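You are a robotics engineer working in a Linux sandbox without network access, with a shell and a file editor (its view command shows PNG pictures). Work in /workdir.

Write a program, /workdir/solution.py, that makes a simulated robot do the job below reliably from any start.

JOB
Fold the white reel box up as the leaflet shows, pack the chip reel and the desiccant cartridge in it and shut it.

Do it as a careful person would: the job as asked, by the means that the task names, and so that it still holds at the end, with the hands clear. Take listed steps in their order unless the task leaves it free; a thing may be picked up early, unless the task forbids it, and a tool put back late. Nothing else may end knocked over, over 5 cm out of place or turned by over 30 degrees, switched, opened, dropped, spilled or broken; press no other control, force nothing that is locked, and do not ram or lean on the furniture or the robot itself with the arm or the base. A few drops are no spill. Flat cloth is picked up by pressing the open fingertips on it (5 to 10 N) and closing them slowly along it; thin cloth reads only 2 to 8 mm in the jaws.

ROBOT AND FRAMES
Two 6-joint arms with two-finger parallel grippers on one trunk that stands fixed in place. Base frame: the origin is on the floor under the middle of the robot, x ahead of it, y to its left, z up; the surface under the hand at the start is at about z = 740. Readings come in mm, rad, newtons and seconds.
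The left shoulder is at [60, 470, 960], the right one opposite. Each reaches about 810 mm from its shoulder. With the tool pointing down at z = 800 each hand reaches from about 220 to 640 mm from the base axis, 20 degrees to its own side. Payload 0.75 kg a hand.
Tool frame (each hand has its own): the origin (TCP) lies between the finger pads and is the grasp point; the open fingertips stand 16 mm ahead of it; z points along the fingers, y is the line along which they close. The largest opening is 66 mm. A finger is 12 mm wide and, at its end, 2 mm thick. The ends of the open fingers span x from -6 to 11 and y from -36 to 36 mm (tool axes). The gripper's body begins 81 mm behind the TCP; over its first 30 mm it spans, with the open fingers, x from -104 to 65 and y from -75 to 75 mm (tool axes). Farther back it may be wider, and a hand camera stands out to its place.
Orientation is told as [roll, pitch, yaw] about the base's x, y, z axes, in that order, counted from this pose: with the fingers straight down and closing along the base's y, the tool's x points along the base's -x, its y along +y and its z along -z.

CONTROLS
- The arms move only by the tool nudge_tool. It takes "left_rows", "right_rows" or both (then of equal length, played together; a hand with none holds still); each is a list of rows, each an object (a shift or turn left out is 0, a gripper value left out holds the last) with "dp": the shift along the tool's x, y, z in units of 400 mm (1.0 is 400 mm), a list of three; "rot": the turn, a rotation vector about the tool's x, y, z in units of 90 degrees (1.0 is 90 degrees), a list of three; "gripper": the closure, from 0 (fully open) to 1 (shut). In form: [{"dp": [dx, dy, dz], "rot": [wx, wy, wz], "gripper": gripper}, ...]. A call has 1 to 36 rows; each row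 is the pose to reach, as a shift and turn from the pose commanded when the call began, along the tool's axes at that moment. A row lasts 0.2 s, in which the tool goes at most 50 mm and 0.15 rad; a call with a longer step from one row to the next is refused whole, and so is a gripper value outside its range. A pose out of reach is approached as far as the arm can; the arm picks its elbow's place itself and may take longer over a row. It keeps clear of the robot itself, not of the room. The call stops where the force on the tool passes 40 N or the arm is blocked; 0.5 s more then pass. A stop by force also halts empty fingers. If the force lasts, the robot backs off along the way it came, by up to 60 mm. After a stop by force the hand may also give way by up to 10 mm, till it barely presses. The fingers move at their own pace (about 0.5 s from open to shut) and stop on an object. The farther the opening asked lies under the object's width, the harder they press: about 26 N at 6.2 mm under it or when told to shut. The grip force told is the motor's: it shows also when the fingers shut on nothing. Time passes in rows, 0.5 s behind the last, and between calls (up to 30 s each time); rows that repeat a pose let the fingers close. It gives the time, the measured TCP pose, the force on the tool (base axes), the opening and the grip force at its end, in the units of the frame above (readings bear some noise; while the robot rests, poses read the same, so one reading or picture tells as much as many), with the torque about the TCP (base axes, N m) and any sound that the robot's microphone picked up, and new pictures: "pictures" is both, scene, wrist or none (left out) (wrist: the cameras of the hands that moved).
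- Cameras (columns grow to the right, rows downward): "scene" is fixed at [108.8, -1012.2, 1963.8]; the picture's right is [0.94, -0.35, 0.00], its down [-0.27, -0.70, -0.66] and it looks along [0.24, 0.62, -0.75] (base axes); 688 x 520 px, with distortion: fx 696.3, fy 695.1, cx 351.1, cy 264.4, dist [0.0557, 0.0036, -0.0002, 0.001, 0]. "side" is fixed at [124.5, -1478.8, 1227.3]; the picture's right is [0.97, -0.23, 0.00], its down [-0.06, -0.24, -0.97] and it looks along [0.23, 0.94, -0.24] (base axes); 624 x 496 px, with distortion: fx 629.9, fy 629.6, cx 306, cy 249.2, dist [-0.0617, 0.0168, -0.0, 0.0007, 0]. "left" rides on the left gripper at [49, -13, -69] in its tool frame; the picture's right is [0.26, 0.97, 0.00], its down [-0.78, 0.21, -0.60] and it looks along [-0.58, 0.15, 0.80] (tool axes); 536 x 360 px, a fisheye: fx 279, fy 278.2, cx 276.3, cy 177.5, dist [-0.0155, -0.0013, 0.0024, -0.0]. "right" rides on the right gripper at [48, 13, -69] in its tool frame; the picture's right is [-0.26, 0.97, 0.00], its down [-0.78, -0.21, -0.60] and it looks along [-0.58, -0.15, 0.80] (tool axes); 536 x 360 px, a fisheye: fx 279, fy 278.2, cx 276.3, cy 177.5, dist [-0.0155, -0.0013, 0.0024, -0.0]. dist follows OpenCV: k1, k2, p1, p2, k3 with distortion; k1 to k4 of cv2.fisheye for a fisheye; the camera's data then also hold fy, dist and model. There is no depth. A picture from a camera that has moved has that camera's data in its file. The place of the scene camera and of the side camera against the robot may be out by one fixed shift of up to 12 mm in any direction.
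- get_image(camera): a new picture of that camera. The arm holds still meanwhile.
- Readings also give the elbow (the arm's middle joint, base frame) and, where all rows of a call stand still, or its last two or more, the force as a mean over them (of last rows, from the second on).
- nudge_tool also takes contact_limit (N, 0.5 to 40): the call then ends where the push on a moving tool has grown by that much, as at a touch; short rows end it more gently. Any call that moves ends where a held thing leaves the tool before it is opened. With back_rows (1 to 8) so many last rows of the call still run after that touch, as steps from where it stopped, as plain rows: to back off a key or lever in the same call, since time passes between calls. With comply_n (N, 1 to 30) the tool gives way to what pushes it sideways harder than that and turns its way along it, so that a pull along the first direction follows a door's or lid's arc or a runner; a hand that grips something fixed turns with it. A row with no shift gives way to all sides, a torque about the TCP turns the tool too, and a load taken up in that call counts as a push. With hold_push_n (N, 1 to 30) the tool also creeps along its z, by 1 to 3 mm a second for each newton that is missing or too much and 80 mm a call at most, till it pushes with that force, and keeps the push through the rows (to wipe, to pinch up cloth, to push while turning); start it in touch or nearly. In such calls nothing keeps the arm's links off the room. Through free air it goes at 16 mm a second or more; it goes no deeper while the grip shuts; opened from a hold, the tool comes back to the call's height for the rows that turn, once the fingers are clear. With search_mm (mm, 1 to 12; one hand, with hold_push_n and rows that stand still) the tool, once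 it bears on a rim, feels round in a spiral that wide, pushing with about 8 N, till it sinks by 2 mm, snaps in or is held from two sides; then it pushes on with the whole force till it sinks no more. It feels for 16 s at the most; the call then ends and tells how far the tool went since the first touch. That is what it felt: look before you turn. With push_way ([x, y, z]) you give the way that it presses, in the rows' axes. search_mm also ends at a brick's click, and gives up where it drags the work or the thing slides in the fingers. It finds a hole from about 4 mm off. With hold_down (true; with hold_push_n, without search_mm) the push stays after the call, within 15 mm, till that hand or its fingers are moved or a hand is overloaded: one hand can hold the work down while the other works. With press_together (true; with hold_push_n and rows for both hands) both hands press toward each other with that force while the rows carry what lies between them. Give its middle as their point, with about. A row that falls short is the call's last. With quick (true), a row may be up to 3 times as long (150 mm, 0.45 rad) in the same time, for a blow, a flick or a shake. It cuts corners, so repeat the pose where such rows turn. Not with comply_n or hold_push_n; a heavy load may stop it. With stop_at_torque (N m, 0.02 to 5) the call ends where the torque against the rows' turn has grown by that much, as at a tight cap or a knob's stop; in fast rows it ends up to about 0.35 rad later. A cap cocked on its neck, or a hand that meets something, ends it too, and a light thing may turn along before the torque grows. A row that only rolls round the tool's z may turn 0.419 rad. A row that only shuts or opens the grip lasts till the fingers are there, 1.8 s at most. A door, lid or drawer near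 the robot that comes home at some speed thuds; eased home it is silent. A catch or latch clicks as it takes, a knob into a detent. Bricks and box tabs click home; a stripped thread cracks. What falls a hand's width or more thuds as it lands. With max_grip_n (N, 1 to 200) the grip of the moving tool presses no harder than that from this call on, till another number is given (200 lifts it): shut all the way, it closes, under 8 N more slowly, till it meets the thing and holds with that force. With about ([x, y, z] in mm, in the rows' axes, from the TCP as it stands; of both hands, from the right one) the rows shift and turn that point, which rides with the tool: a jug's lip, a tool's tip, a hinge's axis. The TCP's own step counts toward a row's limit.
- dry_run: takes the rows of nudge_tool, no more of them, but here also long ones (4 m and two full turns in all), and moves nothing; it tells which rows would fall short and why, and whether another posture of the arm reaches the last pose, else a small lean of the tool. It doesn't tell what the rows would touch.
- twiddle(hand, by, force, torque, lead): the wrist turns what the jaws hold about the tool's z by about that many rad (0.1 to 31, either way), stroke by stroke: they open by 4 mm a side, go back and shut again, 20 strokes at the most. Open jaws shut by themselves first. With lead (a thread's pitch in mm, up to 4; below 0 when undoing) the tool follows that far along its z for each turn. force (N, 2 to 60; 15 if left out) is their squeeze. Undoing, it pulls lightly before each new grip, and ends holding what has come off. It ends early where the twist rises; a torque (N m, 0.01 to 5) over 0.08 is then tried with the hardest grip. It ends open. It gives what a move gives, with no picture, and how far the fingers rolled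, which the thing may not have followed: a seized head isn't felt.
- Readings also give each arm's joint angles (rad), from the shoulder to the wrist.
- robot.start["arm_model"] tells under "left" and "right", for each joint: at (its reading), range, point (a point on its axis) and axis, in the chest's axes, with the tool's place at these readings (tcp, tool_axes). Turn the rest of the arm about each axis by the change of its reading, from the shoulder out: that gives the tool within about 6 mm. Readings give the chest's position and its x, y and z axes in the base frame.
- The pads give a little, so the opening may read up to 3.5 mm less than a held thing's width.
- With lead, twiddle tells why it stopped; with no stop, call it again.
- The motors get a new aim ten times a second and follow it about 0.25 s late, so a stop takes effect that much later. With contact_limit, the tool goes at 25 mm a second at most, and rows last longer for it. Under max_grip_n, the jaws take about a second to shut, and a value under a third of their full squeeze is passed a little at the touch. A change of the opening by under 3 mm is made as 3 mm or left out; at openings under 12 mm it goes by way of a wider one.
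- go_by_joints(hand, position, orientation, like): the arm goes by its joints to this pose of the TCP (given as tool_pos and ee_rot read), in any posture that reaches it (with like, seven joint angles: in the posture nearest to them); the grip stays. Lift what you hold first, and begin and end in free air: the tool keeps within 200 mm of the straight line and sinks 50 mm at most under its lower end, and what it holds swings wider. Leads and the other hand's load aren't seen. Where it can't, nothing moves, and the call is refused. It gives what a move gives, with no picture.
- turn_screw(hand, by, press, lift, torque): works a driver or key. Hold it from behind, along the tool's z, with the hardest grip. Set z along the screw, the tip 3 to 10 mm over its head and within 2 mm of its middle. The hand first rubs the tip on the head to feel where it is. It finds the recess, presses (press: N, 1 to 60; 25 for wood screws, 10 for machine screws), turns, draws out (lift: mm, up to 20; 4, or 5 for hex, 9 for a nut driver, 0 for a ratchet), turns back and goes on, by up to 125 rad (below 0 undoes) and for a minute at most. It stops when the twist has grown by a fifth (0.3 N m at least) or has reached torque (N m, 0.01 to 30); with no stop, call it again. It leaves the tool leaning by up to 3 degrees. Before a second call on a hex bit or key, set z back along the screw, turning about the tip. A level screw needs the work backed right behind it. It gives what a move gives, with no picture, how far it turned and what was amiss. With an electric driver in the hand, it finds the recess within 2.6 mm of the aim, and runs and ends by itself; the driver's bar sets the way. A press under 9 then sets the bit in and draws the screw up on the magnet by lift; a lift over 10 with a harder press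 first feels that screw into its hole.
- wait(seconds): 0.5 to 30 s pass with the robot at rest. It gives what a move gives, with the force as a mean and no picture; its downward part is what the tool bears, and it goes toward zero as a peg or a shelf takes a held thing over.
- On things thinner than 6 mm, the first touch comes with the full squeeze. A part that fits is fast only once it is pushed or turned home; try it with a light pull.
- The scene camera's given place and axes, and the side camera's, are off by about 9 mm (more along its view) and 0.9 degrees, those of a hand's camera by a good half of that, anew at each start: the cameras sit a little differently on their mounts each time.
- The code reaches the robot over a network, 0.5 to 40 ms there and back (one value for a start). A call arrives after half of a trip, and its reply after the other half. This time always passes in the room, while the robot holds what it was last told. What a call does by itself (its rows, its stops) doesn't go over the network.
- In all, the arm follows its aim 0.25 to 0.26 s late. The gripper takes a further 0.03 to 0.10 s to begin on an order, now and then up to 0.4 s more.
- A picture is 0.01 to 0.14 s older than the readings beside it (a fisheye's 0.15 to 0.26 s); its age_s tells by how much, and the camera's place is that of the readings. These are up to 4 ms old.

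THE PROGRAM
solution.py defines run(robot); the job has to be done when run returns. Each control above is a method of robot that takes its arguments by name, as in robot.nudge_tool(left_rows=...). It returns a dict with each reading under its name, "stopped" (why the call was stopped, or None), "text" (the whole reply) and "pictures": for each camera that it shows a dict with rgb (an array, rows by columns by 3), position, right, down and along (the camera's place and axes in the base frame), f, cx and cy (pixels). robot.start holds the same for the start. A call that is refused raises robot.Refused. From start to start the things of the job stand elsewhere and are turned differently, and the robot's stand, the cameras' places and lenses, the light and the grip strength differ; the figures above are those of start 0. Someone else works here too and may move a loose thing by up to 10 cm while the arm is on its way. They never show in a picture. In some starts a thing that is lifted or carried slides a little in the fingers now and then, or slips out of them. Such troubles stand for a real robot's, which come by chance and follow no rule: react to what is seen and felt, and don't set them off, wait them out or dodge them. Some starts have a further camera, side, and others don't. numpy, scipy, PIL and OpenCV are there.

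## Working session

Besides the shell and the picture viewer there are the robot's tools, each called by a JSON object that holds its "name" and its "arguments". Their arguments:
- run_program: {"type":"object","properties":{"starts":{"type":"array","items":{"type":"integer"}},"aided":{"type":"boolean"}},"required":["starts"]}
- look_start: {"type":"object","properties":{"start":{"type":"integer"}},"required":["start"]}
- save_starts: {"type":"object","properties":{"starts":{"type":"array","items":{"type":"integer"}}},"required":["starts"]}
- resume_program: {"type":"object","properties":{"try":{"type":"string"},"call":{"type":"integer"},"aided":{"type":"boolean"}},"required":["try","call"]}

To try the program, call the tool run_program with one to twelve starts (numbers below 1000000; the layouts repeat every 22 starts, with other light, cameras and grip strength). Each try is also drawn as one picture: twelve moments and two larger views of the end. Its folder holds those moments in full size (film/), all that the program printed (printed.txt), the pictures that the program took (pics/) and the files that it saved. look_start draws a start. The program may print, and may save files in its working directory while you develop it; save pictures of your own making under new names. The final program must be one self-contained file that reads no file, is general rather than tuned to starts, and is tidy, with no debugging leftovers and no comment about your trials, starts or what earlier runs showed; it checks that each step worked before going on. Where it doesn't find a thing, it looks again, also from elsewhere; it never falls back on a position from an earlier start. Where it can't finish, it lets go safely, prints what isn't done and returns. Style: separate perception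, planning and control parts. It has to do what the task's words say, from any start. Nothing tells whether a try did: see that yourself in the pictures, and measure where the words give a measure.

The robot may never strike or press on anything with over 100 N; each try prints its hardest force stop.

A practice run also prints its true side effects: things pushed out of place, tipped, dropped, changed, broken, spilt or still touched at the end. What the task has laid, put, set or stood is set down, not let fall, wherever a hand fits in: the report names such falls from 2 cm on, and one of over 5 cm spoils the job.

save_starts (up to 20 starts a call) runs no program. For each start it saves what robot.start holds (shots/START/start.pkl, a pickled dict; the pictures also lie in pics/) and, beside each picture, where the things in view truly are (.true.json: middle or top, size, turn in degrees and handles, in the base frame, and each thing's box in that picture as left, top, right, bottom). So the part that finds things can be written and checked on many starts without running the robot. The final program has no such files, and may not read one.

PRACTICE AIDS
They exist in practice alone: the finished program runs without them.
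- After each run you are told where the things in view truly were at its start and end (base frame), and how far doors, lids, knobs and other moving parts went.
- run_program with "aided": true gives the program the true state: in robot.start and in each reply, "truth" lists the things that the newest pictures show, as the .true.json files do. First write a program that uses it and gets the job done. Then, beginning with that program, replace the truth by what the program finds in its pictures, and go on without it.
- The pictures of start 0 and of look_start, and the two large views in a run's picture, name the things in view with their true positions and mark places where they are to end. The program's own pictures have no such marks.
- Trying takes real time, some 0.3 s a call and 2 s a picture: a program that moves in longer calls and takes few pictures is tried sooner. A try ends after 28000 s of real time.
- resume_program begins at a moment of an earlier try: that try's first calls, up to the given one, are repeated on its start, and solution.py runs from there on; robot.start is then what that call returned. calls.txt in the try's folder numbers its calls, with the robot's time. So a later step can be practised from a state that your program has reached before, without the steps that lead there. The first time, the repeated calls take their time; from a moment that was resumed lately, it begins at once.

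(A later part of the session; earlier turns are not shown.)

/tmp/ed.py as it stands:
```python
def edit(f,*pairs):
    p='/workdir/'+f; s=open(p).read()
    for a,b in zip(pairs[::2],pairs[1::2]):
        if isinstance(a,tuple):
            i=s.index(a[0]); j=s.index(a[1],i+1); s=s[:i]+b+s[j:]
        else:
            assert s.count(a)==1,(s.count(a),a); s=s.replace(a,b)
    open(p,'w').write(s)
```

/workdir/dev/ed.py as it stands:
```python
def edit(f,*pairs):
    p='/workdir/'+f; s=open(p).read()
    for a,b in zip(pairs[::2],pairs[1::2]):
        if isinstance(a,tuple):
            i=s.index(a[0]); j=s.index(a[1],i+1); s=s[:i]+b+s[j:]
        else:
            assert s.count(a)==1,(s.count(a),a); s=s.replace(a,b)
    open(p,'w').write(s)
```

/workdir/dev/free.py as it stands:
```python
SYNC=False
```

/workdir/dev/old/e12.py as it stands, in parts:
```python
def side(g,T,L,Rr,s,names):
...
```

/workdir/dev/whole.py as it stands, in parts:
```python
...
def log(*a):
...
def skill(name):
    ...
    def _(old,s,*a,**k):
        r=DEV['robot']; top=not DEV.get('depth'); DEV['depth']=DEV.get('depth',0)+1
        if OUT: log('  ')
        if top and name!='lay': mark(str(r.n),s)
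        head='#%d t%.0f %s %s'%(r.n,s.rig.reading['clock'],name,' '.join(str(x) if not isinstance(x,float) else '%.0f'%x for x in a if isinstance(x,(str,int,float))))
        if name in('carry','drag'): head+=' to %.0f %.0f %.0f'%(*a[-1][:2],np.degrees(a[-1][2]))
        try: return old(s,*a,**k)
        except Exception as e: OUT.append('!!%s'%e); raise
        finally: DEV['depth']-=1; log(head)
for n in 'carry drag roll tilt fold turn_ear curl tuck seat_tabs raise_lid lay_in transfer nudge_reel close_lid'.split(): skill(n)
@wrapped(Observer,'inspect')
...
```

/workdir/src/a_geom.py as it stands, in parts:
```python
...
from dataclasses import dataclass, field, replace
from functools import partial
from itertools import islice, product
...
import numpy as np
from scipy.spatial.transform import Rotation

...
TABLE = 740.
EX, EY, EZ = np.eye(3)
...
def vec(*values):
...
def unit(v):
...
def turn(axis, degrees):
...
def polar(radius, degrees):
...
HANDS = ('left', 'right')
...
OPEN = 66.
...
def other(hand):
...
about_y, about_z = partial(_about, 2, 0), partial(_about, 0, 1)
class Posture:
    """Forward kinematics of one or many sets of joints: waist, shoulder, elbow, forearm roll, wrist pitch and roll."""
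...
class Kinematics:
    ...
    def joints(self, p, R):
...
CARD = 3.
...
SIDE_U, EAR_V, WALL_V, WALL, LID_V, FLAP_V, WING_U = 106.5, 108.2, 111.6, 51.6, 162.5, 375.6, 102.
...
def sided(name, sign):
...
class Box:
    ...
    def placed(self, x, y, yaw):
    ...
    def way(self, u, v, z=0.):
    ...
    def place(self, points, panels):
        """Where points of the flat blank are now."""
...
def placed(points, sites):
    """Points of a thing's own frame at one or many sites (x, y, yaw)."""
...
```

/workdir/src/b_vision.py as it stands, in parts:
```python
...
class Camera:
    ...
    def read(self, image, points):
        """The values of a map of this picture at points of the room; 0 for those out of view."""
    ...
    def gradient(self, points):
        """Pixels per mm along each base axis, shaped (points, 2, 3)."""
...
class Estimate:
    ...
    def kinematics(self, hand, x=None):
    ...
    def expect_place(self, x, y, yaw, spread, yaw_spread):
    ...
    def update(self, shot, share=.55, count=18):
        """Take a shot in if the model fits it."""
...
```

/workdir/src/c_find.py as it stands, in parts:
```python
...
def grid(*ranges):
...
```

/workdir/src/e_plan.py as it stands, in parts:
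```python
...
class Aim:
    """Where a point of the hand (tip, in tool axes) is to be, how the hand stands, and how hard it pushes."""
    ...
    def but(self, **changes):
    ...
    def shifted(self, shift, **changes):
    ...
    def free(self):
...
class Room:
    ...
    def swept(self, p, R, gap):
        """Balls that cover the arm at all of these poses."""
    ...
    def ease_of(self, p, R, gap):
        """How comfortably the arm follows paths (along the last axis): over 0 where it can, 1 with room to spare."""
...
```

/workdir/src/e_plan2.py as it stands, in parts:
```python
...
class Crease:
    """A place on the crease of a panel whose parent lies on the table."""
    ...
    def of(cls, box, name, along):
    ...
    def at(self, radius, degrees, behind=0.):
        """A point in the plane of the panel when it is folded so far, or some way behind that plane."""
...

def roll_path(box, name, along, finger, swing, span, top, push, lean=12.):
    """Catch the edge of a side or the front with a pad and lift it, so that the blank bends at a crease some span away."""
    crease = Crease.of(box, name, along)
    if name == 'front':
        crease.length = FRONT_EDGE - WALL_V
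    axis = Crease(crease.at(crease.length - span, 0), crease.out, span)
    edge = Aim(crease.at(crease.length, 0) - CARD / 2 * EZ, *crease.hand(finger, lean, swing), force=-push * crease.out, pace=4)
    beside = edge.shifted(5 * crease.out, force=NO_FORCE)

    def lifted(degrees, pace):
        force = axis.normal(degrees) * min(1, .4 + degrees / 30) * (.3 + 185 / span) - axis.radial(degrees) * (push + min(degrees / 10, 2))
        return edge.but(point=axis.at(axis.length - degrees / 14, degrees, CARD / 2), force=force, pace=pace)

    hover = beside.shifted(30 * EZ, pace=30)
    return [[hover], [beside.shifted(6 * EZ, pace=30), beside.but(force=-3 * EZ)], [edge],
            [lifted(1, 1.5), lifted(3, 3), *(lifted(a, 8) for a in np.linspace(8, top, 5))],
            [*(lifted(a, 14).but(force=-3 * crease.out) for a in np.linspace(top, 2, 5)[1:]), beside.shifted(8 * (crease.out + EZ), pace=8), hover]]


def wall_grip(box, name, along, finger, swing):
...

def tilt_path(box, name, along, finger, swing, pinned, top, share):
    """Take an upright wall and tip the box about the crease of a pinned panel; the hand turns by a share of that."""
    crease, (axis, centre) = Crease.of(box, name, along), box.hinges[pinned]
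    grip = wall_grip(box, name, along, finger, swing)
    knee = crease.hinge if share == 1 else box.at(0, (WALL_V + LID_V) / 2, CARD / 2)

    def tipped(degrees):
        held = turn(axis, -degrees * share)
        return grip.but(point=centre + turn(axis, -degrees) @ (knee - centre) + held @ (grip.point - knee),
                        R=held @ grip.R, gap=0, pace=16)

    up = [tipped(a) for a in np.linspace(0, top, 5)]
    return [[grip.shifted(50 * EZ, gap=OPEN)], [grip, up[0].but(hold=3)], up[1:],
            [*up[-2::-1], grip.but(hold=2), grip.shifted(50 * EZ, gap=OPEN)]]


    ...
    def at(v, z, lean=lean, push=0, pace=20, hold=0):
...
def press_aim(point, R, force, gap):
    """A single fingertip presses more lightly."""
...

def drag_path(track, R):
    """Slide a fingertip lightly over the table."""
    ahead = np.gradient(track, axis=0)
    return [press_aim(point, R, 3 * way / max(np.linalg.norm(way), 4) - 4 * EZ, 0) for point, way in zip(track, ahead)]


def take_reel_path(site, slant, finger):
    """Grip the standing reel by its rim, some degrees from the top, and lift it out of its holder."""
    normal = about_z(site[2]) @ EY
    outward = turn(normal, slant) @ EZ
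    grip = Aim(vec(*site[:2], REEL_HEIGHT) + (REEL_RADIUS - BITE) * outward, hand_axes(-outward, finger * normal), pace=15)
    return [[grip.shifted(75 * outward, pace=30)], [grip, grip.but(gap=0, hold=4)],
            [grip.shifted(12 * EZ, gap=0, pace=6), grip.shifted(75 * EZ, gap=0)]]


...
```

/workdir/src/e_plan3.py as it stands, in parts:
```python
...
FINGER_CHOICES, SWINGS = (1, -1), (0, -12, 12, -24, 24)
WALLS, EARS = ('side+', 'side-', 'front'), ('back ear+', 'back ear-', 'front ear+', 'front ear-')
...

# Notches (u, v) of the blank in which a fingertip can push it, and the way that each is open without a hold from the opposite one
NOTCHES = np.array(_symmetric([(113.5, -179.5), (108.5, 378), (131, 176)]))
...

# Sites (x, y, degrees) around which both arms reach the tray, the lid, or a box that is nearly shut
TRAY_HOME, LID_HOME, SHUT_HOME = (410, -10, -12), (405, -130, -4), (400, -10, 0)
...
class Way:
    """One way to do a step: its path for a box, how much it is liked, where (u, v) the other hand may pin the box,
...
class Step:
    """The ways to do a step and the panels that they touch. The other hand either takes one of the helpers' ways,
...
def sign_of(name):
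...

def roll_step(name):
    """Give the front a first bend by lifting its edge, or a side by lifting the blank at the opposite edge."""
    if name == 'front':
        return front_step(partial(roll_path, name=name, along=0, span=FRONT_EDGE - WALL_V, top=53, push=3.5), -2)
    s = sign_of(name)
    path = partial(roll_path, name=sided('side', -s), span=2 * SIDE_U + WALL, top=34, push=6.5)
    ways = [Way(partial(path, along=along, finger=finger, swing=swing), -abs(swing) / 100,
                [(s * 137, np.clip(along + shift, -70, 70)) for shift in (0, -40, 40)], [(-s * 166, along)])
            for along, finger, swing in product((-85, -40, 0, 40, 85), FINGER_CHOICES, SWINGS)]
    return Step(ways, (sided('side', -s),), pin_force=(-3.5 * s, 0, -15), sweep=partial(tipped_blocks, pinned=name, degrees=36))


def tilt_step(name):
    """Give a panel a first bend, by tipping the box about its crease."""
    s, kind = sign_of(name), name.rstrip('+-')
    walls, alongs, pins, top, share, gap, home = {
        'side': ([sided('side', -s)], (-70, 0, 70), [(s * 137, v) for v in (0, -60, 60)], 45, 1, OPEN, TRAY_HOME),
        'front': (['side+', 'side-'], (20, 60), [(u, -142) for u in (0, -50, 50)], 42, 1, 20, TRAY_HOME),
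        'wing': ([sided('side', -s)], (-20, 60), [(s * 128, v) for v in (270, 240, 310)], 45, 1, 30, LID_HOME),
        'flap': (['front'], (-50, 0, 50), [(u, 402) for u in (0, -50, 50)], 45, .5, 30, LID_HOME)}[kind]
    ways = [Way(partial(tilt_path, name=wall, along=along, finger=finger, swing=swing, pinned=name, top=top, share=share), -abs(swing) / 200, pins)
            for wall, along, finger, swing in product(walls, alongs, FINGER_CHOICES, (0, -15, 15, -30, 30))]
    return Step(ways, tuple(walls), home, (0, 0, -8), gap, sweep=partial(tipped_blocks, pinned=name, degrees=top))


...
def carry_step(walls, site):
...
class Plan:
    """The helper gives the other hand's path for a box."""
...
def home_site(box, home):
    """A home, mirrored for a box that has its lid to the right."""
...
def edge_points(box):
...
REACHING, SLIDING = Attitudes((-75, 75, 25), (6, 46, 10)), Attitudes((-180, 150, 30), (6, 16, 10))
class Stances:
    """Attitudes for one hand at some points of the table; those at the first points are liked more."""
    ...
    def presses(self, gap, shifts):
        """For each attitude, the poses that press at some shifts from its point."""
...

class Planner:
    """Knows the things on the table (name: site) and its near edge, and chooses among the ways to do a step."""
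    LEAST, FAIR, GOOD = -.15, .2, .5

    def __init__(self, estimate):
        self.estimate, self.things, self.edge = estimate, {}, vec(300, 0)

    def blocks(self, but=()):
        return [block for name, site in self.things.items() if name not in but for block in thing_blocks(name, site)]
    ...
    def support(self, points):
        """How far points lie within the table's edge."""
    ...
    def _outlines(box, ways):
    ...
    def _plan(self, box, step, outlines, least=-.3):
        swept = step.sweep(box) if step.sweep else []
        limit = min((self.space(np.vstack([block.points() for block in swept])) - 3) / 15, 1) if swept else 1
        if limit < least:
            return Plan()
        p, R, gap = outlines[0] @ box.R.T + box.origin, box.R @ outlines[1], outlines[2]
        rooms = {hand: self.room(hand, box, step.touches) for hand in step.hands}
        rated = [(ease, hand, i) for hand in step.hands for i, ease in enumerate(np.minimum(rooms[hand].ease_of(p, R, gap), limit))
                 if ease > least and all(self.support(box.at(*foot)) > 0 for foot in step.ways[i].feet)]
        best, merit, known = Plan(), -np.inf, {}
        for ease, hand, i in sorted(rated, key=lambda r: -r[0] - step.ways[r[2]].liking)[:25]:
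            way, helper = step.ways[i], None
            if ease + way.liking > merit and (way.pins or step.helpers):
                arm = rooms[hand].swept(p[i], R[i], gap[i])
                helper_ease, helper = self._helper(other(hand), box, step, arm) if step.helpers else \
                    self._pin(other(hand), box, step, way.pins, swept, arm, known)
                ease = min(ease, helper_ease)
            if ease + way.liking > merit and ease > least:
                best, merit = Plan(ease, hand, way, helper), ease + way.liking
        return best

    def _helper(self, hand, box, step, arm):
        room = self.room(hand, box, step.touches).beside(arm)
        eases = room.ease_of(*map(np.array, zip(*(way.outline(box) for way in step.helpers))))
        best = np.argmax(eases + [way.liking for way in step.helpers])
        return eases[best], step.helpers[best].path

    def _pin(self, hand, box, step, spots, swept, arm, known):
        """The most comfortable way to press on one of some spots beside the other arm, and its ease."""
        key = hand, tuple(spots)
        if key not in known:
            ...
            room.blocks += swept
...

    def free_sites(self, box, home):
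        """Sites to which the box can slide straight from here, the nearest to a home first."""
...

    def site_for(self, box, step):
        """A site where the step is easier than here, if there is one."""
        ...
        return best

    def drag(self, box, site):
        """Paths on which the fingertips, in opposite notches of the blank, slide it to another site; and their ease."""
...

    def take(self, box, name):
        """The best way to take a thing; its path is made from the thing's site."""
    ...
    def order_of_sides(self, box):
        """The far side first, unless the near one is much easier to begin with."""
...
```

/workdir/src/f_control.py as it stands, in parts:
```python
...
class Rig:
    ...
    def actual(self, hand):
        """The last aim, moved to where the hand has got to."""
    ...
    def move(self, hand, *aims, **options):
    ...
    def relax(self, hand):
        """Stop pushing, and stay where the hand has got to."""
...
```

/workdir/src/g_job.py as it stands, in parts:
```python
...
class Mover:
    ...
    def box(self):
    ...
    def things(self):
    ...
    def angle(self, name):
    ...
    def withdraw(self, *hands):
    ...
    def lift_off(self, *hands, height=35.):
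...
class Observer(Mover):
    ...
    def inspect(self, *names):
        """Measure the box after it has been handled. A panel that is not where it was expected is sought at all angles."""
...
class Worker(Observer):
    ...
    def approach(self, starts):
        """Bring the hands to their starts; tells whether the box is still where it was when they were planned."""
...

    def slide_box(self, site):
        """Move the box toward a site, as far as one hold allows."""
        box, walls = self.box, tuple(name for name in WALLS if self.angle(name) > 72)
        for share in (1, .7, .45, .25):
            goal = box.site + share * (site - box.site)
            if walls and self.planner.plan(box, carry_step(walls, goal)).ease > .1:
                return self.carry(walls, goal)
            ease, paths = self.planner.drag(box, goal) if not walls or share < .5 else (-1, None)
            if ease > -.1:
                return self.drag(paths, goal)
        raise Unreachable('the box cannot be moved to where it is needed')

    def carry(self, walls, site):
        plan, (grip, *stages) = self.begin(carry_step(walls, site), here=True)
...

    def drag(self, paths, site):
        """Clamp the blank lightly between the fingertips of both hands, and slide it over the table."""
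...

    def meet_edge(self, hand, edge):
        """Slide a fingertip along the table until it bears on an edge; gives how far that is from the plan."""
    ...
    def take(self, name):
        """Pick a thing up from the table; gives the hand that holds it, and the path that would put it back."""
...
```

```bash
cd /workdir && cp -r src /tmp/src_before_shove && cat > /tmp/e.py <<'EOF'
exec(open('/workdir/dev/ed.py').read())
edit('src/a_geom.py', "from scipy.spatial", "from scipy.optimize import linprog\nfrom scipy.spatial")
edit('src/e_plan2.py', ("def drag_path(track, R):", "def take_reel_path"), '''class Shove:
    """A fingertip's push toward a heading, against an edge of the lying blank. Off the middle, it also turns the blank."""
    MIDDLE, GYRATION = vec(0, 92, 0), 190.

    def __init__(self, panel, u, v, heading):
        self.panel, self.place, self.way = panel, vec(u, v, 0), vec(*polar(1, heading), 0)
        self.spin = np.cross(self.place - self.MIDDLE, self.way)[2] / self.GYRATION ** 2

    def sites(self, box, length):
        """The sites that the box passes while its middle moves by some length."""
        gone = np.linspace(0, length, 4)
        yaws = box.yaw + self.spin * gone
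        middles = box.at(*self.MIDDLE) + gone[:, None] * (about_z((box.yaw + yaws) / 2) @ self.way)
        return np.c_[(middles - about_z(yaws) @ self.MIDDLE)[:, :2], yaws]

    def track(self, box, length):
        beside, touching = placed(self.place + TABLE * EZ - np.outer((16, 3), self.way), self.sites(box, length)).swapaxes(0, 1)
        return np.vstack([beside[0], touching[1:]])

    def path(self, box, length, R):
        track = self.track(box, length)
        aims = [press_aim(point, R, 3 * way - 4 * EZ, 0).but(pace=6) for point, way in zip(track, unit(np.gradient(track, axis=0)))]
        return [[aims[0].free().shifted(35 * EZ)], [aims[0].free().shifted(6 * EZ), aims[0].but(force=-4 * EZ, pace=4, hold=1)], aims[1:]]


''')
edit('src/e_plan3.py', ("# Notches (u, v)", "# Sites (x, y, degrees)"), '''# Places on the rim of the blank's right half: panel, u, v, and the heading into the card.
RIM = [('inner', 90, -221, 90), ('inner', 103, -200, 180), ('front ear+', 132, -169.5, 90), ('front ear+', 156, -130, 180),
       ('side+', 158, -50, 180), ('side+', 158, 40, 180), ('back ear+', 156, 128, 180), ('wing+', 145.5, 235, 180),
       ('wing+', 145.5, 332, 180), ('wing+', 127, 359, 249), ('flap', 92, 399, 197), ('flap', 65, 418.5, 270)]
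SHOVES = [Shove(panel if s > 0 else panel.replace('+', '-'), s * u, v, 90 + s * (heading - 90) + slant)
          for (panel, u, v, heading), s, slant in product(RIM, (1, -1), (0, -15, 15))]

''', ("    def drag(self, box, site):", "    def take(self, box, name):"), '''    def _sliding(self, box, shoves, length):
        """For each of some shoves, the most comfortable way to slide a fingertip along its track without digging in."""
        tracks = np.array([shove.track(box, length) for shove in shoves])
        ways, options = unit(np.gradient(tracks, axis=1)), []
        for hand in HANDS:
            room, stances = self.room(hand, box), Stances(hand, tracks[:, 1], SLIDING)
            p, R, gap = stances.presses(0, (tracks - tracks[:, 1:2])[stances.index])
            digging = Posture(hand, room.kinematics.joints(p, R)[0]).digging(tracks[stances.index], ways[stances.index]).max(1)
            eases = np.minimum(room.ease_of(p, R, gap), (.62 - digging) * 2).reshape(len(tracks), -1) + SLIDING.liking / 4
            options.append([Plan(min(row.max(), self.support(track).min() / 15 - .5), hand, Way(partial(shove.path, length=length, R=R[row.argmax()])))
                            for shove, track, row, R in zip(shoves, tracks, eases, stances.R.reshape(len(tracks), -1, 3, 3))])
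        return [max(plans, key=lambda plan: plan.ease) for plans in zip(*options)]

    def shove(self, box, site):
        """Of the cheapest set of shoves that bring the blank to a site, plan the longest that can be made now;
        also gives where it ends. Gives nothing if the blank is as near as it can get."""
        lying = [shove for shove in SHOVES if box.at(*shove.place, shove.panel)[2] < TABLE + 2.5]
        eases = np.array([plan.ease for plan in self._sliding(box, lying, 25)])
        wanted = (box.placed(*site).at(*Shove.MIDDLE) - box.at(*Shove.MIDDLE)) @ box.R + 250 * (site[2] - box.yaw) * EZ
        motions = np.array([shove.way + 250 * shove.spin * EZ for shove in lying])
        costs = np.where(eases > -.1, 1 + 2 * np.maximum(.6 - eases, 0), 99)
        lengths = linprog(np.r_[costs, np.full(6, 8)], A_eq=np.c_[motions.T, np.eye(3), -np.eye(3)], b_eq=wanted).x[:-6]
        for length, i in sorted(((min(lengths[i], 130) * share, i) for i in np.nonzero(lengths)[0] for share in (1, .6, .3)), reverse=True):
            sites = lying[i].sites(box, length)
            if length * np.linalg.norm(motions[i]) > 9 and self.can_slide(box, sites):
                plan, = self._sliding(box, [lying[i]], length)
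                if plan.ease > -.1:
                    return plan, sites[-1]
        return None

''', ("    def free_sites(self, box, home):", "    def site_for"), '''    def can_slide(self, box, sites, rim=None):
        """Whether the box keeps its distance from the things at a row of sites, the first being its own."""
        space = self.space(placed(edge_points(box.placed(0, 0, 0)) if rim is None else rim, sites))
        return space.min() > min(space[0] - 1, 12)

    def free_sites(self, box, home):
        """Sites to which the box can slide straight from here, the nearest to a home first."""
        home = home_site(box, home)
        sites = home + grid((-72, 108, 18), (-225, 225, 25), (-.5, .875, .125)) * vec(1, 1, np.sign(np.cos(box.yaw)))
        apart = lambda site: np.linalg.norm((sites - site) * vec(1.6, 1, 250), axis=1)
        sites, rim = sites[np.argsort(apart(home) + .4 * apart(box.site))], edge_points(box.placed(0, 0, 0))
        for site in sites[(self.support(sites) > 75) & (apart(box.site) > 12)]:
            if self.space(placed(rim, site)) > 18 and self.can_slide(box, np.linspace(box.site, site, 8), rim):
                yield site

''')
edit('src/g_job.py', ("    def slide_box(self, site):", "    def carry(self"), '''    def slide_box(self, site):
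        """Move the box toward a site: by an upright wall as far as one hold allows, or else by shoves."""
        walls = tuple(name for name in WALLS if self.angle(name) > 72)
        for share in (1, .7, .45, .25):
            goal = self.box.site + share * (site - self.box.site)
            if walls and self.planner.plan(self.box, carry_step(walls, goal)).ease > .1:
                return self.carry(walls, goal)
        for plan, goal in islice(iter(lambda: self.planner.shove(self.box, site), None), 6):
            self.shove(plan, goal)

''', ("    def drag(self, paths, site):", "    def meet_edge"), '''    def shove(self, plan, site):
        """The mat holds the fingertip back, so each stroke is aimed further by what the last one lagged."""
        hand, lead, ((above,), down, strokes) = plan.hand, np.zeros(3), plan.way.path(self.box)
        if not self.approach({hand: above}):
            return
        self.rig.move(hand, *down)
        self.estimate.expect_place(*site, 10, .05)
        with suppress(Stopped):
            for aim in strokes + strokes[-1:]:
                self.rig.move(hand, aim.shifted(lead), hold_push_n=3)
                lead += .7 * np.clip(aim.point - self.rig.actual(hand).point, -20, 20) * vec(1, 1, 0)
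        self.rig.relax(hand)
        self.lift_off(hand)
        self.withdraw()
        self.inspect()

''')
EOF
python3 /tmp/e.py; sed -i "s/for n in 'carry drag roll/for n in 'carry shove roll/; s/if name in('carry','drag')/if name in('carry','shove')/" dev/free.py; grep -n "def placed\|def about_z\|def grid" -A4 src/a_geom.py | head -30; cat dev/fake.py | head -60; ls dev
```

```text
267:    def placed(self, x, y, yaw):
268-        return Box(x, y, yaw, self.angles)
269-
270-    @property
271-    def site(self):
--
302:def placed(points, sites):
303-    """Points of a thing's own frame at one or many sites (x, y, yaw)."""
304-    return points @ np.swapaxes(about_z(sites[..., 2]), -1, -2) + (sites * vec(1, 1, 0))[..., None, :]
305-
306-
# a stand-in robot without physics: checks that a trial runs and plans
import sys,pickle,json,types,os,time,numpy as np
src=open('/workdir/solution.py').read(); m=types.ModuleType('sol'); sys.modules['sol']=m; G=m.__dict__; exec(compile(src,'solution.py','exec'),G)
from scipy.spatial.transform import Rotation
os.chdir('/tmp')
class Fake:
    Refused=RuntimeError
    def __init__(s,k):
        s.start=pickle.load(open(f'/workdir/shots/{k}/start.pkl','rb')); T={}
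        for c in s.start['pictures']:
            for t in json.load(open(f'/workdir/shots/{k}/pics/000_{c}.true.json'))['things']: T[t['name']]=t
        s.start['truth']=list(T.values()); s.start['text']=''
        if 'STATE' in G:
            st=pickle.loads(G['base64'].b64decode(G['STATE'])); s.start.update(G['thaw'](st['job'],{}).rig.reading); s.start['truth']=[]
        s.r=dict(s.start); s.cmd={h:s.pose(h) for h in('left','right')}
    def pose(s,h): return np.array(s.r[h+'_tool_pos']),Rotation.from_euler('xyz',s.r[h+'_ee_rot']).as_matrix()@G['HAND_DOWN']
    def set(s,h,p,R):
        s.cmd[h]=p,R; a=G['DEV'].get('arms',{}).get(h)
        if a is not None: P=G['Posture'](h,a.q); p,R=P.p,P.R
        s.r[h+'_tool_pos']=p; s.r[h+'_ee_rot']=Rotation.from_matrix(R@G['HAND_DOWN']).as_euler('xyz')
    def go_by_joints(s,hand,position,orientation,like=None): s.set(hand,np.array(position),Rotation.from_euler('xyz',orientation).as_matrix()@G['HAND_DOWN']); return dict(s.r)
    def nudge_tool(s,**k):
        for h in('left','right'):
            if h+'_rows' in k:
                r=k[h+'_rows'][-1]; p,R=s.cmd[h]; s.set(h,p+R@r['dp']*400,R@Rotation.from_rotvec(np.array(r['rot'])*np.pi/2).as_matrix()); n=len(k[h+'_rows'])
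                for r in k[h+'_rows']:
                    if 'gripper' in r: s.r[h+'_gripper_width']=66*(1-r['gripper'])
        s.r['clock']=round(s.r['clock']+.2*n+.5,1); return dict(s.r)
    def get_image(s,camera): return dict(s.r)
    def wait(s,seconds): return dict(s.r)
i0=G['Rig']._play
def play(s,c,o): G['DEV']['arms']=s.arms; i0(s,c,o)
G['Rig']._play=play
G['Estimate'].update=lambda s,*a,**k:G['Fit'](np.ones(99,bool))
K=int(sys.argv[1]); FOUND=pickle.load(open('/workdir/v/found.pkl','rb')); vec=G['vec']
G['Rig'].shot=lambda s,*a,**k:None
O=G['Observer']; O.views=lambda s,shots:[None]*len(shots)
def locate(est,*a): est.expect_place(*G['true_box']().site,1,.01); return True
G['locate_box']=locate
def find_thing(v,n,b):
    if n=='leaflet': return FOUND[K%22]['leaflet'],np.ones(3)
    t=G['DEV']['robot'].T[{'reel':'chip reel','cartridge':'desiccant cartridge'}[n]]; return vec(*t['centre'][:2],np.radians(t['yaw'])),np.ones(3)
G['find_thing']=find_thing; G['find_table_edge']=lambda v:FOUND[K%22]['edge']; G['bare_mat']=lambda v,p:np.ones(p.shape[:-1],bool)
G['fit_site']=lambda v,sh,site,sp:(site,np.ones(len(v))); G['Worker'].holds=lambda *a:True
G['say']=lambda *a:' '.join(a); G['DEV']['fake']=True
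exec(open('/workdir/dev/fake2.py').read())
open('log.txt','w'); t=time.time(); G['run'](Fake(K)); print('cpu %.0f s'%(time.time()-t))
cls.py
curve.py
do.py
dragan.py
ed.py
f1.py
f2.py
fake.py
fake2.py
foldan.py
free.py
grid.py
jam.py
kfit.py
lag.py
lg.py
lib.py
map13.py
mk
mk.sh
mkr.sh
old
ov.py
pk
poses.py
replay.py
scan.py
sheet.py
shim.py
site.py
slow.py
stops.py
t1.py
t2.py
t3.py
t4.py
tab.py
ts.py
tuckan.py
two.py
tx.py
whole.py
why13.py
wingan.py
```

```bash
cd /workdir && cat >> dev/lib.py <<'EOF'
def thaw(o,memo):
    if isinstance(o,tuple) and len(o)==4 and isinstance(o[0],str) and o[0]=='@obj':
        if o[2] not in memo: memo[o[2]]=object.__new__(globals()[o[1]]); memo[o[2]].__dict__.update(thaw(o[3],memo))
        return memo[o[2]]
    if isinstance(o,dict): return {k:thaw(v,memo) for k,v in o.items()}
    if isinstance(o,(list,tuple)): return type(o)(thaw(v,memo) for v in o)
    return o
def load_job(run,mark=None):
    M=pickle.load(open(f'/workdir/runs/{run}/marks.pkl','rb'))
    if not str(mark).isdigit(): mark=re.search(r'#(\d+) t\d+ '+mark,open(f'/workdir/runs/{run}/log.txt').read())[1]
    j=thaw(M[str(mark)]['job'],{}); j.estimate.__dict__.setdefault('outcomes',()); return j
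def S_(*a): return re.sub(r'\[ ','[',re.sub(' +',' ',re.sub(r'\.(?=[ \]])','',' '.join(map(str,a)))))
def D_(site): return S_((site*vec(1,1,57.3)).round())
EOF
cat > dev/shv.py <<'EOF'
exec(open('/workdir/dev/lib.py').read())
for run in sorted(glob.glob('/workdir/runs/'+sys.argv[1])):
    run=run.split('/')[-1]
    try: j=load_job(run,'roll')
    except Exception as e: continue
    P,box=j.planner,j.box; t=time.time(); name=P.order_of_sides(box)[0]; st=roll_step(name); e0=P.plan(box,st).ease
    site=P.site_for(box,st) if e0<P.FAIR else None; s='%s %s %s e%.2f'%(run[-2:],name,D_(box.site),e0)
    if site is not None:
        s+=' goal '+D_(site)
        for k in range(6):
            r=P.shove(box,site)
            if not r: break
            sh=r[0].way.path.func.__self__; s+='\n     %s %.2f %s %s L%.0f -> %s'%(r[0].hand[0],r[0].ease,sh.panel,S_(sh.place[:2].round()),r[0].way['length'],D_(r[1])); box=box.placed(*r[1])
        s+=' e%.2f'%P.plan(box,st).ease
    print(s,'%.0fs'%(time.time()-t))
EOF
python3 dev/shv.py '122*'
```

```text
26 side+ [365 -95 -5] e-inf goal [410 90 9]
     r 0.46 inner [-90 -221] L130 -> [410 27 -6]
     r 0.86 inner [90 -221] L51 -> [402 78 -6]
     l 0.96 wing+ [146 332] L28 -> [395 85 6]
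     r 0.66 inner [-103 -200] L9 -> [410 89 10] e0.26 8s
28 side+ [461 -10 -5] e0.08 goal [428 -35 -12]
     l 0.98 wing+ [127 359] L25 -> [449 -32 -6]
     r 0.99 inner [103 -200] L11 -> [429 -32 -12] e0.77 3s
30 side+ [475 -7 14] e-0.20 goal [482 40 17]
     r 0.92 inner [-90 -221] L45 -> [476 37 14] e-0.18 8s
31 side+ [415 -113 10] e-0.30 goal [428 -35 -12]
     r 0.88 front ear- [-132 -170] L69 -> [414 -46 4]
     l 0.50 flap [-92 399] L34 -> [422 -48 -12]
     r 0.74 inner [-90 -221] L9 -> [422 -38 -14] e0.64 3s
32 side+ [461 -58 26] e-inf goal [428 -35 -12]
     r 0.94 front ear- [-132 -170] L44 -> [415 -29 13]
     l 0.45 flap [65 418] L90 -> [408 -116 -9]
     r 0.53 inner [90 -221] L43 -> [422 -74 -2]
     r 0.55 inner [-90 -221] L22 -> [428 -54 -3]
     r 0.92 inner [-90 -221] L18 -> [425 -36 -5]
     l 0.88 wing- [-146 332] L13 -> [430 -36 -10] e0.71 4s
33 side+ [445 83 -3] e0.22 1s
36 side+ [416 -127 24] e-inf goal [428 -60 9]
     r 0.92 front ear- [-132 -170] L44 -> [372 -96 10]
     r 0.65 front ear- [-132 -170] L59 -> [371 -38 4]
     r 0.69 inner [-103 -200] L18 -> [403 -38 13]
     l 0.46 flap [65 418] L30 -> [405 -68 6]
     r 0.52 front ear- [-156 -130] L17 -> [427 -60 11] e0.45 5s
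37 side+ [467 -78 15] e-0.12 goal [446 -35 -5]
     r 0.92 front ear- [-132 -170] L53 -> [421 -33 -1]
     l 0.47 flap [-92 399] L20 -> [425 -34 -11]
     r 0.41 inner [-103 -200] L6 -> [435 -34 -8]
     r 0.85 inner [-103 -200] L6 -> [445 -35 -5] e0.57 6s
38 side+ [473 -106 36] e-inf goal [446 -60 -19]
     l 0.38 wing+ [127 359] L39 -> [482 -146 30]
     r 0.94 front ear- [-132 -170] L130 -> [444 -26 18]
     l -0.08 flap [65 418] L123 -> [437 -145 -11]
     r 0.95 inner [90 -221] L70 -> [433 -76 -10]
     l 0.57 wing- [-146 332] L24 -> [441 -72 -21]
     r 0.64 front ear+ [132 -170] L9 -> [444 -63 -20] e0.15 6s
39 side+ [410 62 -21] e0.45 0s
41 side+ [407 -66 6] e-inf goal [428 -35 -12]
     r 0.18 front ear- [-132 -170] L88 -> [413 19 -2]
     l 0.49 wing- [-127 359] L41 -> [429 -15 -6]
     l 0.58 flap [65 418] L21 -> [424 -35 -10] e0.54 3s
42 side+ [394 -138 6] e-inf goal [428 -35 -12]
     r 0.72 inner [-90 -221] L130 -> [414 -10 4]
     l 0.15 flap [-92 399] L35 -> [425 -29 -7]
     l 0.69 wing- [-146 332] L8 -> [428 -30 -10] e0.68 3s
```

```bash
cd /workdir && cat dev/fake2.py; dev/mk "free whole" && time python3 dev/fake.py 13; grep -v "=>" /tmp/log.txt | sed 's/E([^)]*)//; s/t[0-9]* //' | cut -c1-110 | grep -v "^  " | head -60
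```

```text
G['Estimate'].decide=lambda s,sh,c:s.expect(c[0]); Q=[vec(9,10),vec(-8,9),vec(0,4),vec(0,0)]; O.seen_in_box=lambda s,*a:Q.pop(0)
G['Worker'].check_grip=lambda *a:None
def upd(s,*a,**k):
    if s.outcomes: s.expect(s.outcomes[-1] if s.outcomes is G['CURLED'] else s.outcomes[0]); s.outcomes=()
    s.P[s.ANGLES,s.ANGLES]=np.eye(14); return G['Fit'](np.ones(99,bool))
G['Estimate'].update=upd
tk=G['Worker'].tuck
def tuck(s): tk(s); s.rig.clicks=2
G['Worker'].tuck=tuck
bearings   edge [256.  -1.]
#23 transfer cartridge
#38 drag  to 428 -35 17
#38 roll side+ {0.63 r a0f-1s0 }
#68 fold side+ 151 18 {0.73 l a85f-1s-24l8 }
#83 tilt side- {0.70 l a70f1s-15 }
#95 fold side- 151 18 {0.30 r a-40f-1s0l8 }
#110 turn_ear back ear+ 147 {0.96 l h315l10f-1 }
#124 turn_ear back ear- 147 {0.42 l h0l0f1 }
#138 turn_ear front ear+ 147 {0.93 r h0l20f1 }
#152 turn_ear front ear- 147 {0.98 r h0l0f1 }
#166 carry  to 338 90 2
#166 tilt front {0.50 l a60f1s-30 }
#185 carry  to 410 -60 17
#185 curl  {0.38 r f-1s-24 }
#204 tuck  {0.77 r f1s0 }
#223 seat_tabs  {1.00 r f1l0 }
#229 carry  to 405 -130 3
#229 tilt wing+ {0.54 r a60f1s-15 }
#248 fold wing+ 149 12 {1.00 l a280f-1s-12l8 }
#263 tilt wing- {0.45 r a-20f-1s0 }
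#275 carry  to 387 -180 -11
#275 fold wing- 149 12 {0.48 l a280f-1s-12l14 }
#297 tilt flap {0.64 r a0f1s0 }
#309 fold flap 124 0 {0.85 l a0f1s0l14 }
#325 raise_lid  {0.27 l a-40f1s0 }
#342 transfer reel
#342 lay_in reel
#351 nudge_reel 45 13 3 {0.82 r h45f1 }
#356 nudge_reel 135 12 3 {1.00 r h135f1 }
#361 carry  to 400 -10 -0
#368 transfer cartridge !!the cartridge is out of reach
#361 lay_in cartridge !!the cartridge is out of reach
#368 close_lid  {0.69 r l21 }
END #386 cpu27 side+=90~1/? side-=90~1/0.0 back ear+=90~1/0.0 back ear-=90~1/0.0 front ear+=90~1/? front ear-=Traceback (most recent call last):
  File "/workdir/dev/fake.py", line 3, in <module>
    src=open('/workdir/solution.py').read(); m=types.ModuleType('sol'); sys.modules['sol']=m; G=m.__dict__; exec(compile(src,'solution.py','exec'),G)
                                                                                                            ~~~~^^^^^^^^^^^^^^^^^^^^^^^^^^^^^^^^^^^^^
  File "solution.py", line 2807, in <module>
    for n in 'carry drag roll tilt fold turn_ear curl tuck seat_tabs raise_lid lay_in transfer nudge_reel close_lid'.split(): skill(n)
                                                                                                                              ~~~~~^^^
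  File "solution.py", line 2797, in skill
    @wrapped(Worker,name)
     ~~~~~~~^^^^^^^^^^^^^
  File "solution.py", line 2780, in deco
    old=getattr(cls,name); setattr(cls,name,lambda s,*a,**k:f(old,s,*a,**k))
AttributeError: type object 'Worker' has no attribute 'drag'

real	0m0.503s
user	0m0.646s
sys	0m0.044s
```

```bash
cd /workdir && sed -i "s/'carry drag roll/'carry shove roll/; s/('carry','drag')/('carry','shove')/" dev/*.py; cat > dev/fk <<'EOF'
#!/bin/bash
cd /workdir; python3 dev/fake.py $1; grep -v "=>" /tmp/log.txt | sed 's/E([^)]*)//; s/^#[0-9]* t[0-9]* //' | cut -c1-80 | grep -v "^  " | uniq | head -${2:-60} | tr '\n' ';'; echo
EOF
chmod +x dev/fk; dev/mk "free whole" && dev/fk 13
```

```text
rolling the front wall in: the hands cannot reach the box
rolling the front wall in: the hands cannot reach the box
rolling the front wall in: the hands cannot reach the box
rolling the front wall in: the hands cannot reach the box
rolling the front wall in: the hands cannot reach the box
rolling the front wall in: the hands cannot reach the box
rolling the front wall in: the hands cannot reach the box
rolling the front wall in: the hands cannot reach the box
step 3
achieve:2596 < fold_front:2649 < trial:2842 sol.Failure: rolling the front wall in did not work
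cpu 64 s
bearings   edge [232.   0.];shove  to 311 344 182;shove  to 323 211 163;shove  to 319 82 165;shove  to 393 28 142;shove  to 404 68 148;shove  to 340 105 169;shove  to 391 88 154;shove  to 408 166 162;shove  to 410 248 182;shove  to 421 244 188;shove  to 426 238 186;shove  to 433 221 182;roll side- {0.62 r a85f-1s-24 };shove  to 367 197 200;shove  to 360 201 191;shove  to 359 186 191;fold side- 151 18 {0.57 l a40f-1s-12l14 };carry  to 392 210 192;tilt side+ {0.78 l a0f1s0 };carry  to 410 210 192;fold side+ 151 18 {0.35 r a85f-1s-24l14 };turn_ear back ear+ 147 {0.39 r h225l20f1 };carry  to 356 160 163;turn_ear back ear- 147 {0.59 r h270l20f1 };turn_ear front ear+ 147 {0.33 l h0l0f-1 };turn_ear front ear- 147 {0.69 l h0l0f-1 };tilt front !!the hands cannot reach the box;END #355 t982 cpu64 side+=93~1/0.0 side-=93~1/? back ear+=84~1/0.0 back ear-=84~;
```

```bash
cd /workdir && cat > /tmp/e.py <<'EOF'
exec(open('/workdir/dev/ed.py').read())
edit('src/e_plan2.py', ("def tilt_path(", "    up = [tipped(a)"), '''def tilt_path(box, name, along, finger, swing, pinned, top, share):
    """Take an upright wall and tip the box about the crease of a pinned panel; the hand turns by a share of that.
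    The rest goes into the back crease if the flap is pinned, and otherwise into the grip."""
    axis, centre = box.hinges[pinned]
    grip = wall_grip(box, name, along, finger, swing)
    knee = box.at(0, (WALL_V + LID_V) / 2, CARD / 2) if pinned == 'flap' else grip.point

    def tipped(degrees):
        held = turn(axis, -degrees * share)
        return grip.but(point=centre + turn(axis, -degrees) @ (knee - centre) + held @ (grip.point - knee),
                        R=held @ grip.R, gap=0, pace=16)

''')
EOF
python3 /tmp/e.py; cp /tmp/marks.pkl v/marks13.pkl; cat > dev/l13.py <<'EOF'
exec(open('/workdir/dev/lib.py').read())
M=pickle.load(open('/workdir/v/marks13.pkl','rb')); j=thaw(M[list(M)[-1]]['job'],{}); P,box=j.planner,j.box
print({k:D_(v) for k,v in P.things.items()},D_(box.site))
def step(share,top,alongs,swings):
    pins=[(u, -142) for u in (0, -50, 50)]
    ways=[Way(partial(tilt_path, name=wall, along=along, finger=finger, swing=swing, pinned='front', top=top, share=share), -abs(swing) / 200, pins) for wall, along, finger, swing in product(WALLS[:2], alongs, FINGER_CHOICES, swings)]
    return Step(ways, WALLS[:2], TRAY_HOME, (0, 0, -8), 20, sweep=partial(tipped_blocks, pinned='front', degrees=top))
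sites=list(P.free_sites(box,TRAY_HOME)); print(len(sites))
for a in ((1,42,(20,60,90),(0,-15,15,-30,30)),(0,42,(20,60),(0,-15,15,-30,30)),(.5,42,(20,60),(0,-15,15,-30,30)),(1,42,(60,90),(-45,45))):
    st=step(*a); o=P._outlines(box,st.ways); r=sorted([(P._plan(box.placed(*s),st,o,-.1).ease,D_(s)) for s in sites],reverse=True)[:6]; print(a,[('%.2f'%e,s) for e,s in r])
EOF
python3 dev/l13.py
```

```text
{'leaflet': '[764 201 -0]', 'reel': '[529 -282 -10]', 'cartridge': '[467 600 -151]'} [356 160 163]
446
(1, 42, (20, 60, 90), (0, -15, 15, -30, 30)) [('-inf', '[500 235 178]'), ('-inf', '[500 235 171]'), ('-inf', '[500 210 171]'), ('-inf', '[482 235 178]'), ('-inf', '[482 235 171]'), ('-inf', '[482 235 163]')]
(0, 42, (20, 60), (0, -15, 15, -30, 30)) [('0.41', '[338 185 199]'), ('0.38', '[356 185 192]'), ('0.12', '[338 210 206]'), ('0.07', '[338 210 199]'), ('-inf', '[500 235 178]'), ('-inf', '[500 235 171]')]
(0.5, 42, (20, 60), (0, -15, 15, -30, 30)) [('-inf', '[500 235 178]'), ('-inf', '[500 235 171]'), ('-inf', '[500 210 171]'), ('-inf', '[482 235 178]'), ('-inf', '[482 235 171]'), ('-inf', '[482 235 163]')]
(1, 42, (60, 90), (-45, 45)) [('-inf', '[500 235 178]'), ('-inf', '[500 235 171]'), ('-inf', '[500 210 171]'), ('-inf', '[482 235 178]'), ('-inf', '[482 235 171]'), ('-inf', '[482 235 163]')]
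```

```bash
cd /workdir && cat > /tmp/e.py <<'EOF'
exec(open('/workdir/dev/ed.py').read())
edit('src/e_plan3.py', ("def roll_step(name):", "    return Step(ways, (sided('side', -s),), pin_force"), '''def roll_step(name):
    """Give a side a first bend, by lifting the flat blank at the opposite edge."""
    s = sign_of(name)
    ways = [Way(partial(roll_path, name=sided('side', -s), along=along, finger=finger, swing=swing), -abs(swing) / 100,
                [(s * 137, np.clip(along + shift, -70, 70)) for shift in (0, -40, 40)], [(-s * 166, along)])
            for along, finger, swing in product((-85, -40, 0, 40, 85), FINGER_CHOICES, SWINGS)]
''', ("    walls, alongs, pins, top, share, gap, home = {", "    return Step(ways, tuple(walls), home"), '''    walls, alongs, pins, top, shares, gap, home = {
        'side': ([sided('side', -s)], (-70, 0, 70), [(s * 137, v) for v in (0, -60, 60)], 45, [1], OPEN, TRAY_HOME),
        'front': (['side+', 'side-'], (20, 60), [(u, -142) for u in (0, -50, 50)], 42, [1, 0], 20, TRAY_HOME),
        'wing': ([sided('side', -s)], (-20, 60), [(s * 128, v) for v in (270, 240, 310)], 45, [1], 30, LID_HOME),
        'flap': (['front'], (-50, 0, 50), [(u, 402) for u in (0, -50, 50)], 45, [.5], 30, LID_HOME)}[kind]
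    ways = [Way(partial(tilt_path, name=wall, along=along, finger=finger, swing=swing, pinned=name, top=top, share=share),
                (share - 1) / 2 - abs(swing) / 200, pins)
            for wall, along, finger, swing, share in product(walls, alongs, FINGER_CHOICES, (0, -15, 15, -30, 30), shares)]
''')
edit('src/e_plan2.py', ("def roll_path(", "    edge = Aim(crease.at(crease.length, 0)"), '''def roll_path(box, name, along, finger, swing, top=34., push=6.5, lean=12.):
    """Catch the edge of a side with a pad and lift it, so that the blank bends at the crease of the other side."""
    crease, span = Crease.of(box, name, along), 2 * SIDE_U + WALL
    axis = Crease(crease.at(crease.length - span, 0), crease.out, span)
''')
EOF
python3 /tmp/e.py; dev/mk "free whole" && dev/fk 13
```

```text
rolling the front wall in: the hands cannot reach the box
rolling the front wall in: the hands cannot reach the box
rolling the front wall in: the hands cannot reach the box
rolling the front wall in: the hands cannot reach the box
rolling the front wall in: the hands cannot reach the box
rolling the front wall in: the hands cannot reach the box
rolling the front wall in: the hands cannot reach the box
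rolling the front wall in: the hands cannot reach the box
step 3
achieve:2593 < fold_front:2646 < trial:2839 sol.Failure: rolling the front wall in did not work
cpu 66 s
bearings   edge [232.   0.];shove  to 311 344 182;shove  to 323 211 163;shove  to 319 82 165;shove  to 393 28 142;shove  to 404 68 148;shove  to 340 105 169;shove  to 391 88 154;shove  to 408 166 162;shove  to 410 248 182;shove  to 421 244 188;shove  to 426 238 186;shove  to 433 221 182;roll side- {0.62 r a85f-1s-24 };shove  to 367 197 200;shove  to 360 201 191;shove  to 359 186 191;fold side- 151 18 {0.57 l a40f-1s-12l14 };carry  to 392 210 192;tilt side+ {0.78 l a0f1s0 };carry  to 410 210 192;fold side+ 151 18 {0.35 r a85f-1s-24l14 };turn_ear back ear+ 147 {0.39 r h225l20f1 };carry  to 356 160 163;turn_ear back ear- 147 {0.59 r h270l20f1 };turn_ear front ear+ 147 {0.33 l h0l0f-1 };turn_ear front ear- 147 {0.69 l h0l0f-1 };tilt front !!the hands cannot reach the box;END #355 t982 cpu66 side+=93~1/0.0 side-=93~1/? back ear+=84~1/0.0 back ear-=84~;
```

```bash
cd /workdir && cat > dev/l13.py <<'EOF'
exec(open('/workdir/dev/lib.py').read())
M=pickle.load(open('/workdir/v/marks13.pkl','rb')); j=thaw(M[list(M)[-1]]['job'],{}); P,box=j.planner,j.box
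st=tilt_step('front'); print(P.plan(box.placed(338,185,np.radians(199)),st).ease, P.site_for(box,st))
print([i for i,s in enumerate(P.free_sites(box,TRAY_HOME)) if abs(s-vec(338,185,np.radians(199))).max()<.02])
EOF
python3 dev/l13.py; grep -n "def grid" -A4 src/*.py
```

```text
-inf None
[189]
src/c_find.py:6:def grid(*ranges):
src/c_find.py-7-    return np.stack(np.meshgrid(*(np.arange(low, high + step / 2, step) for low, high, step in ranges)), -1).reshape(-1, len(ranges))
src/c_find.py-8-
src/c_find.py-9-
src/c_find.py-10-def box_shape(box):
```

```bash
cd /workdir && cat > /tmp/e.py <<'EOF'
exec(open('/workdir/dev/ed.py').read())
edit('src/a_geom.py', "from functools import partial", "from functools import cache, partial")
edit('src/e_plan3.py', ("        best, merit, known = Plan(), -np.inf, {}", "    def _helper(self"), '''        pins = cache(partial(self._pins, box, step, swept))
        best, merit, tried = Plan(), -np.inf, 0
        for ease, hand, i in sorted(rated, key=lambda r: -r[0] - step.ways[r[2]].liking):
            way, helper = step.ways[i], None
            if ease + way.liking <= merit or tried == 25:
                break
            if way.pins and pins(other(hand), *way.pins).eases.max() < least:
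                continue
            if way.pins or step.helpers:
                arm, tried = rooms[hand].swept(p[i], R[i], gap[i]), tried + 1
                helper_ease, helper = pins(other(hand), *way.pins).beside(arm) if way.pins else self._helper(other(hand), box, step, arm)
                ease = min(ease, helper_ease)
            if ease + way.liking > merit and ease > least:
                best, merit = Plan(ease, hand, way, helper), ease + way.liking
        return best

''', ("    def _pin(self, hand, box, step", "    def can_slide"), '''    def _pins(self, box, step, swept, hand, *spots):
        room = self.room(hand, box)
        room.blocks += swept
        return Pins(room, box, step, spots, self.support)

''', "class Planner:", '''class Pins:
    """The ways in which a hand can press on one of some spots (u, v) of the box, and their ease."""

    def __init__(self, room, box, step, spots, support):
        self.room, self.step, self.spots = room, step, spots
        self.stances = Stances(room.hand, np.array([box.at(*spot, CARD) for spot in spots]))
        self.poses = self.stances.presses(step.pin_gap, np.outer((35, 0), EZ))
        self.eases = np.where(support(self.stances.points) > 0, 1.5 * room.ease_of(*self.poses), -np.inf)

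    def beside(self, arm):
        """The ease and the path of the best of them beside the other arm."""
        chosen = np.argsort(-self.eases / 1.5 - self.stances.liking)[:60]
        eases = np.minimum(self.eases[chosen], 1.5 * self.room.beside(arm).ease_of(*(part[chosen, 1:] for part in self.poses)))
        best = np.argmax(eases / 1.5 + self.stances.liking[chosen])
        return eases[best], partial(pin_path, spot=self.spots[self.stances.index[chosen[best]]], R=self.stances.R[chosen[best]],
                                    force=self.step.pin_force, gap=self.step.pin_gap)


class Planner:''')
EOF
python3 /tmp/e.py; dev/mk "free whole" && dev/fk 13
```

```text
step 8
cpu 32 s
bearings   edge [232.   0.];shove  to 311 344 182;shove  to 323 211 163;shove  to 319 82 165;shove  to 393 28 142;shove  to 404 68 148;shove  to 340 105 169;shove  to 391 88 154;shove  to 408 166 162;shove  to 410 248 182;shove  to 421 244 188;shove  to 426 238 186;shove  to 433 221 182;roll side- {0.62 r a85f-1s-24 };shove  to 397 211 191;shove  to 394 211 186;fold side- 151 18 {0.56 l a85f-1s-24l8 };tilt side+ {0.39 l a70f1s0 };carry  to 410 210 192;fold side+ 151 18 {0.35 r a85f-1s-24l14 };turn_ear back ear+ 147 {0.39 r h225l20f1 };carry  to 356 160 163;turn_ear back ear- 147 {0.59 r h270l20f1 };turn_ear front ear+ 147 {0.33 l h0l0f-1 };turn_ear front ear- 147 {0.69 l h0l0f-1 };carry  to 356 185 192;tilt front {0.38 r a60f-1s-30 };carry  to 338 185 178;curl  {0.49 l f1s0 };tuck  {0.49 l f-1s-12 };seat_tabs  {0.90 l f-1l0 };carry  to 387 205 184;tilt wing+ {0.54 l a60f1s0 };fold wing+ 152 12 {0.24 r a330f1s0l14 };tilt wing- {0.40 l a60f1s0 };fold wing- 152 12 {0.38 r a330f-1s24l8 };tilt flap {0.26 l a0f1s0 };fold flap 124 0 {0.38 r a55f1s0l14 };carry  to 333 105 177;raise_lid  {0.31 r a0f-1s0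 };carry  to 328 -90 173;transfer reel;lay_in reel;nudge_reel 45 13 3 {0.73 r h45f-1 };nudge_reel 135 12 3 {1.00 r h135f1 };transfer cartridge;lay_in cartridge;close_lid  {0.53 l l21 };END #551 t1610 cpu32 side+=90~1/0.0 side-=90~1/? back ear+=90~1/0.0 back ear-=90;
```

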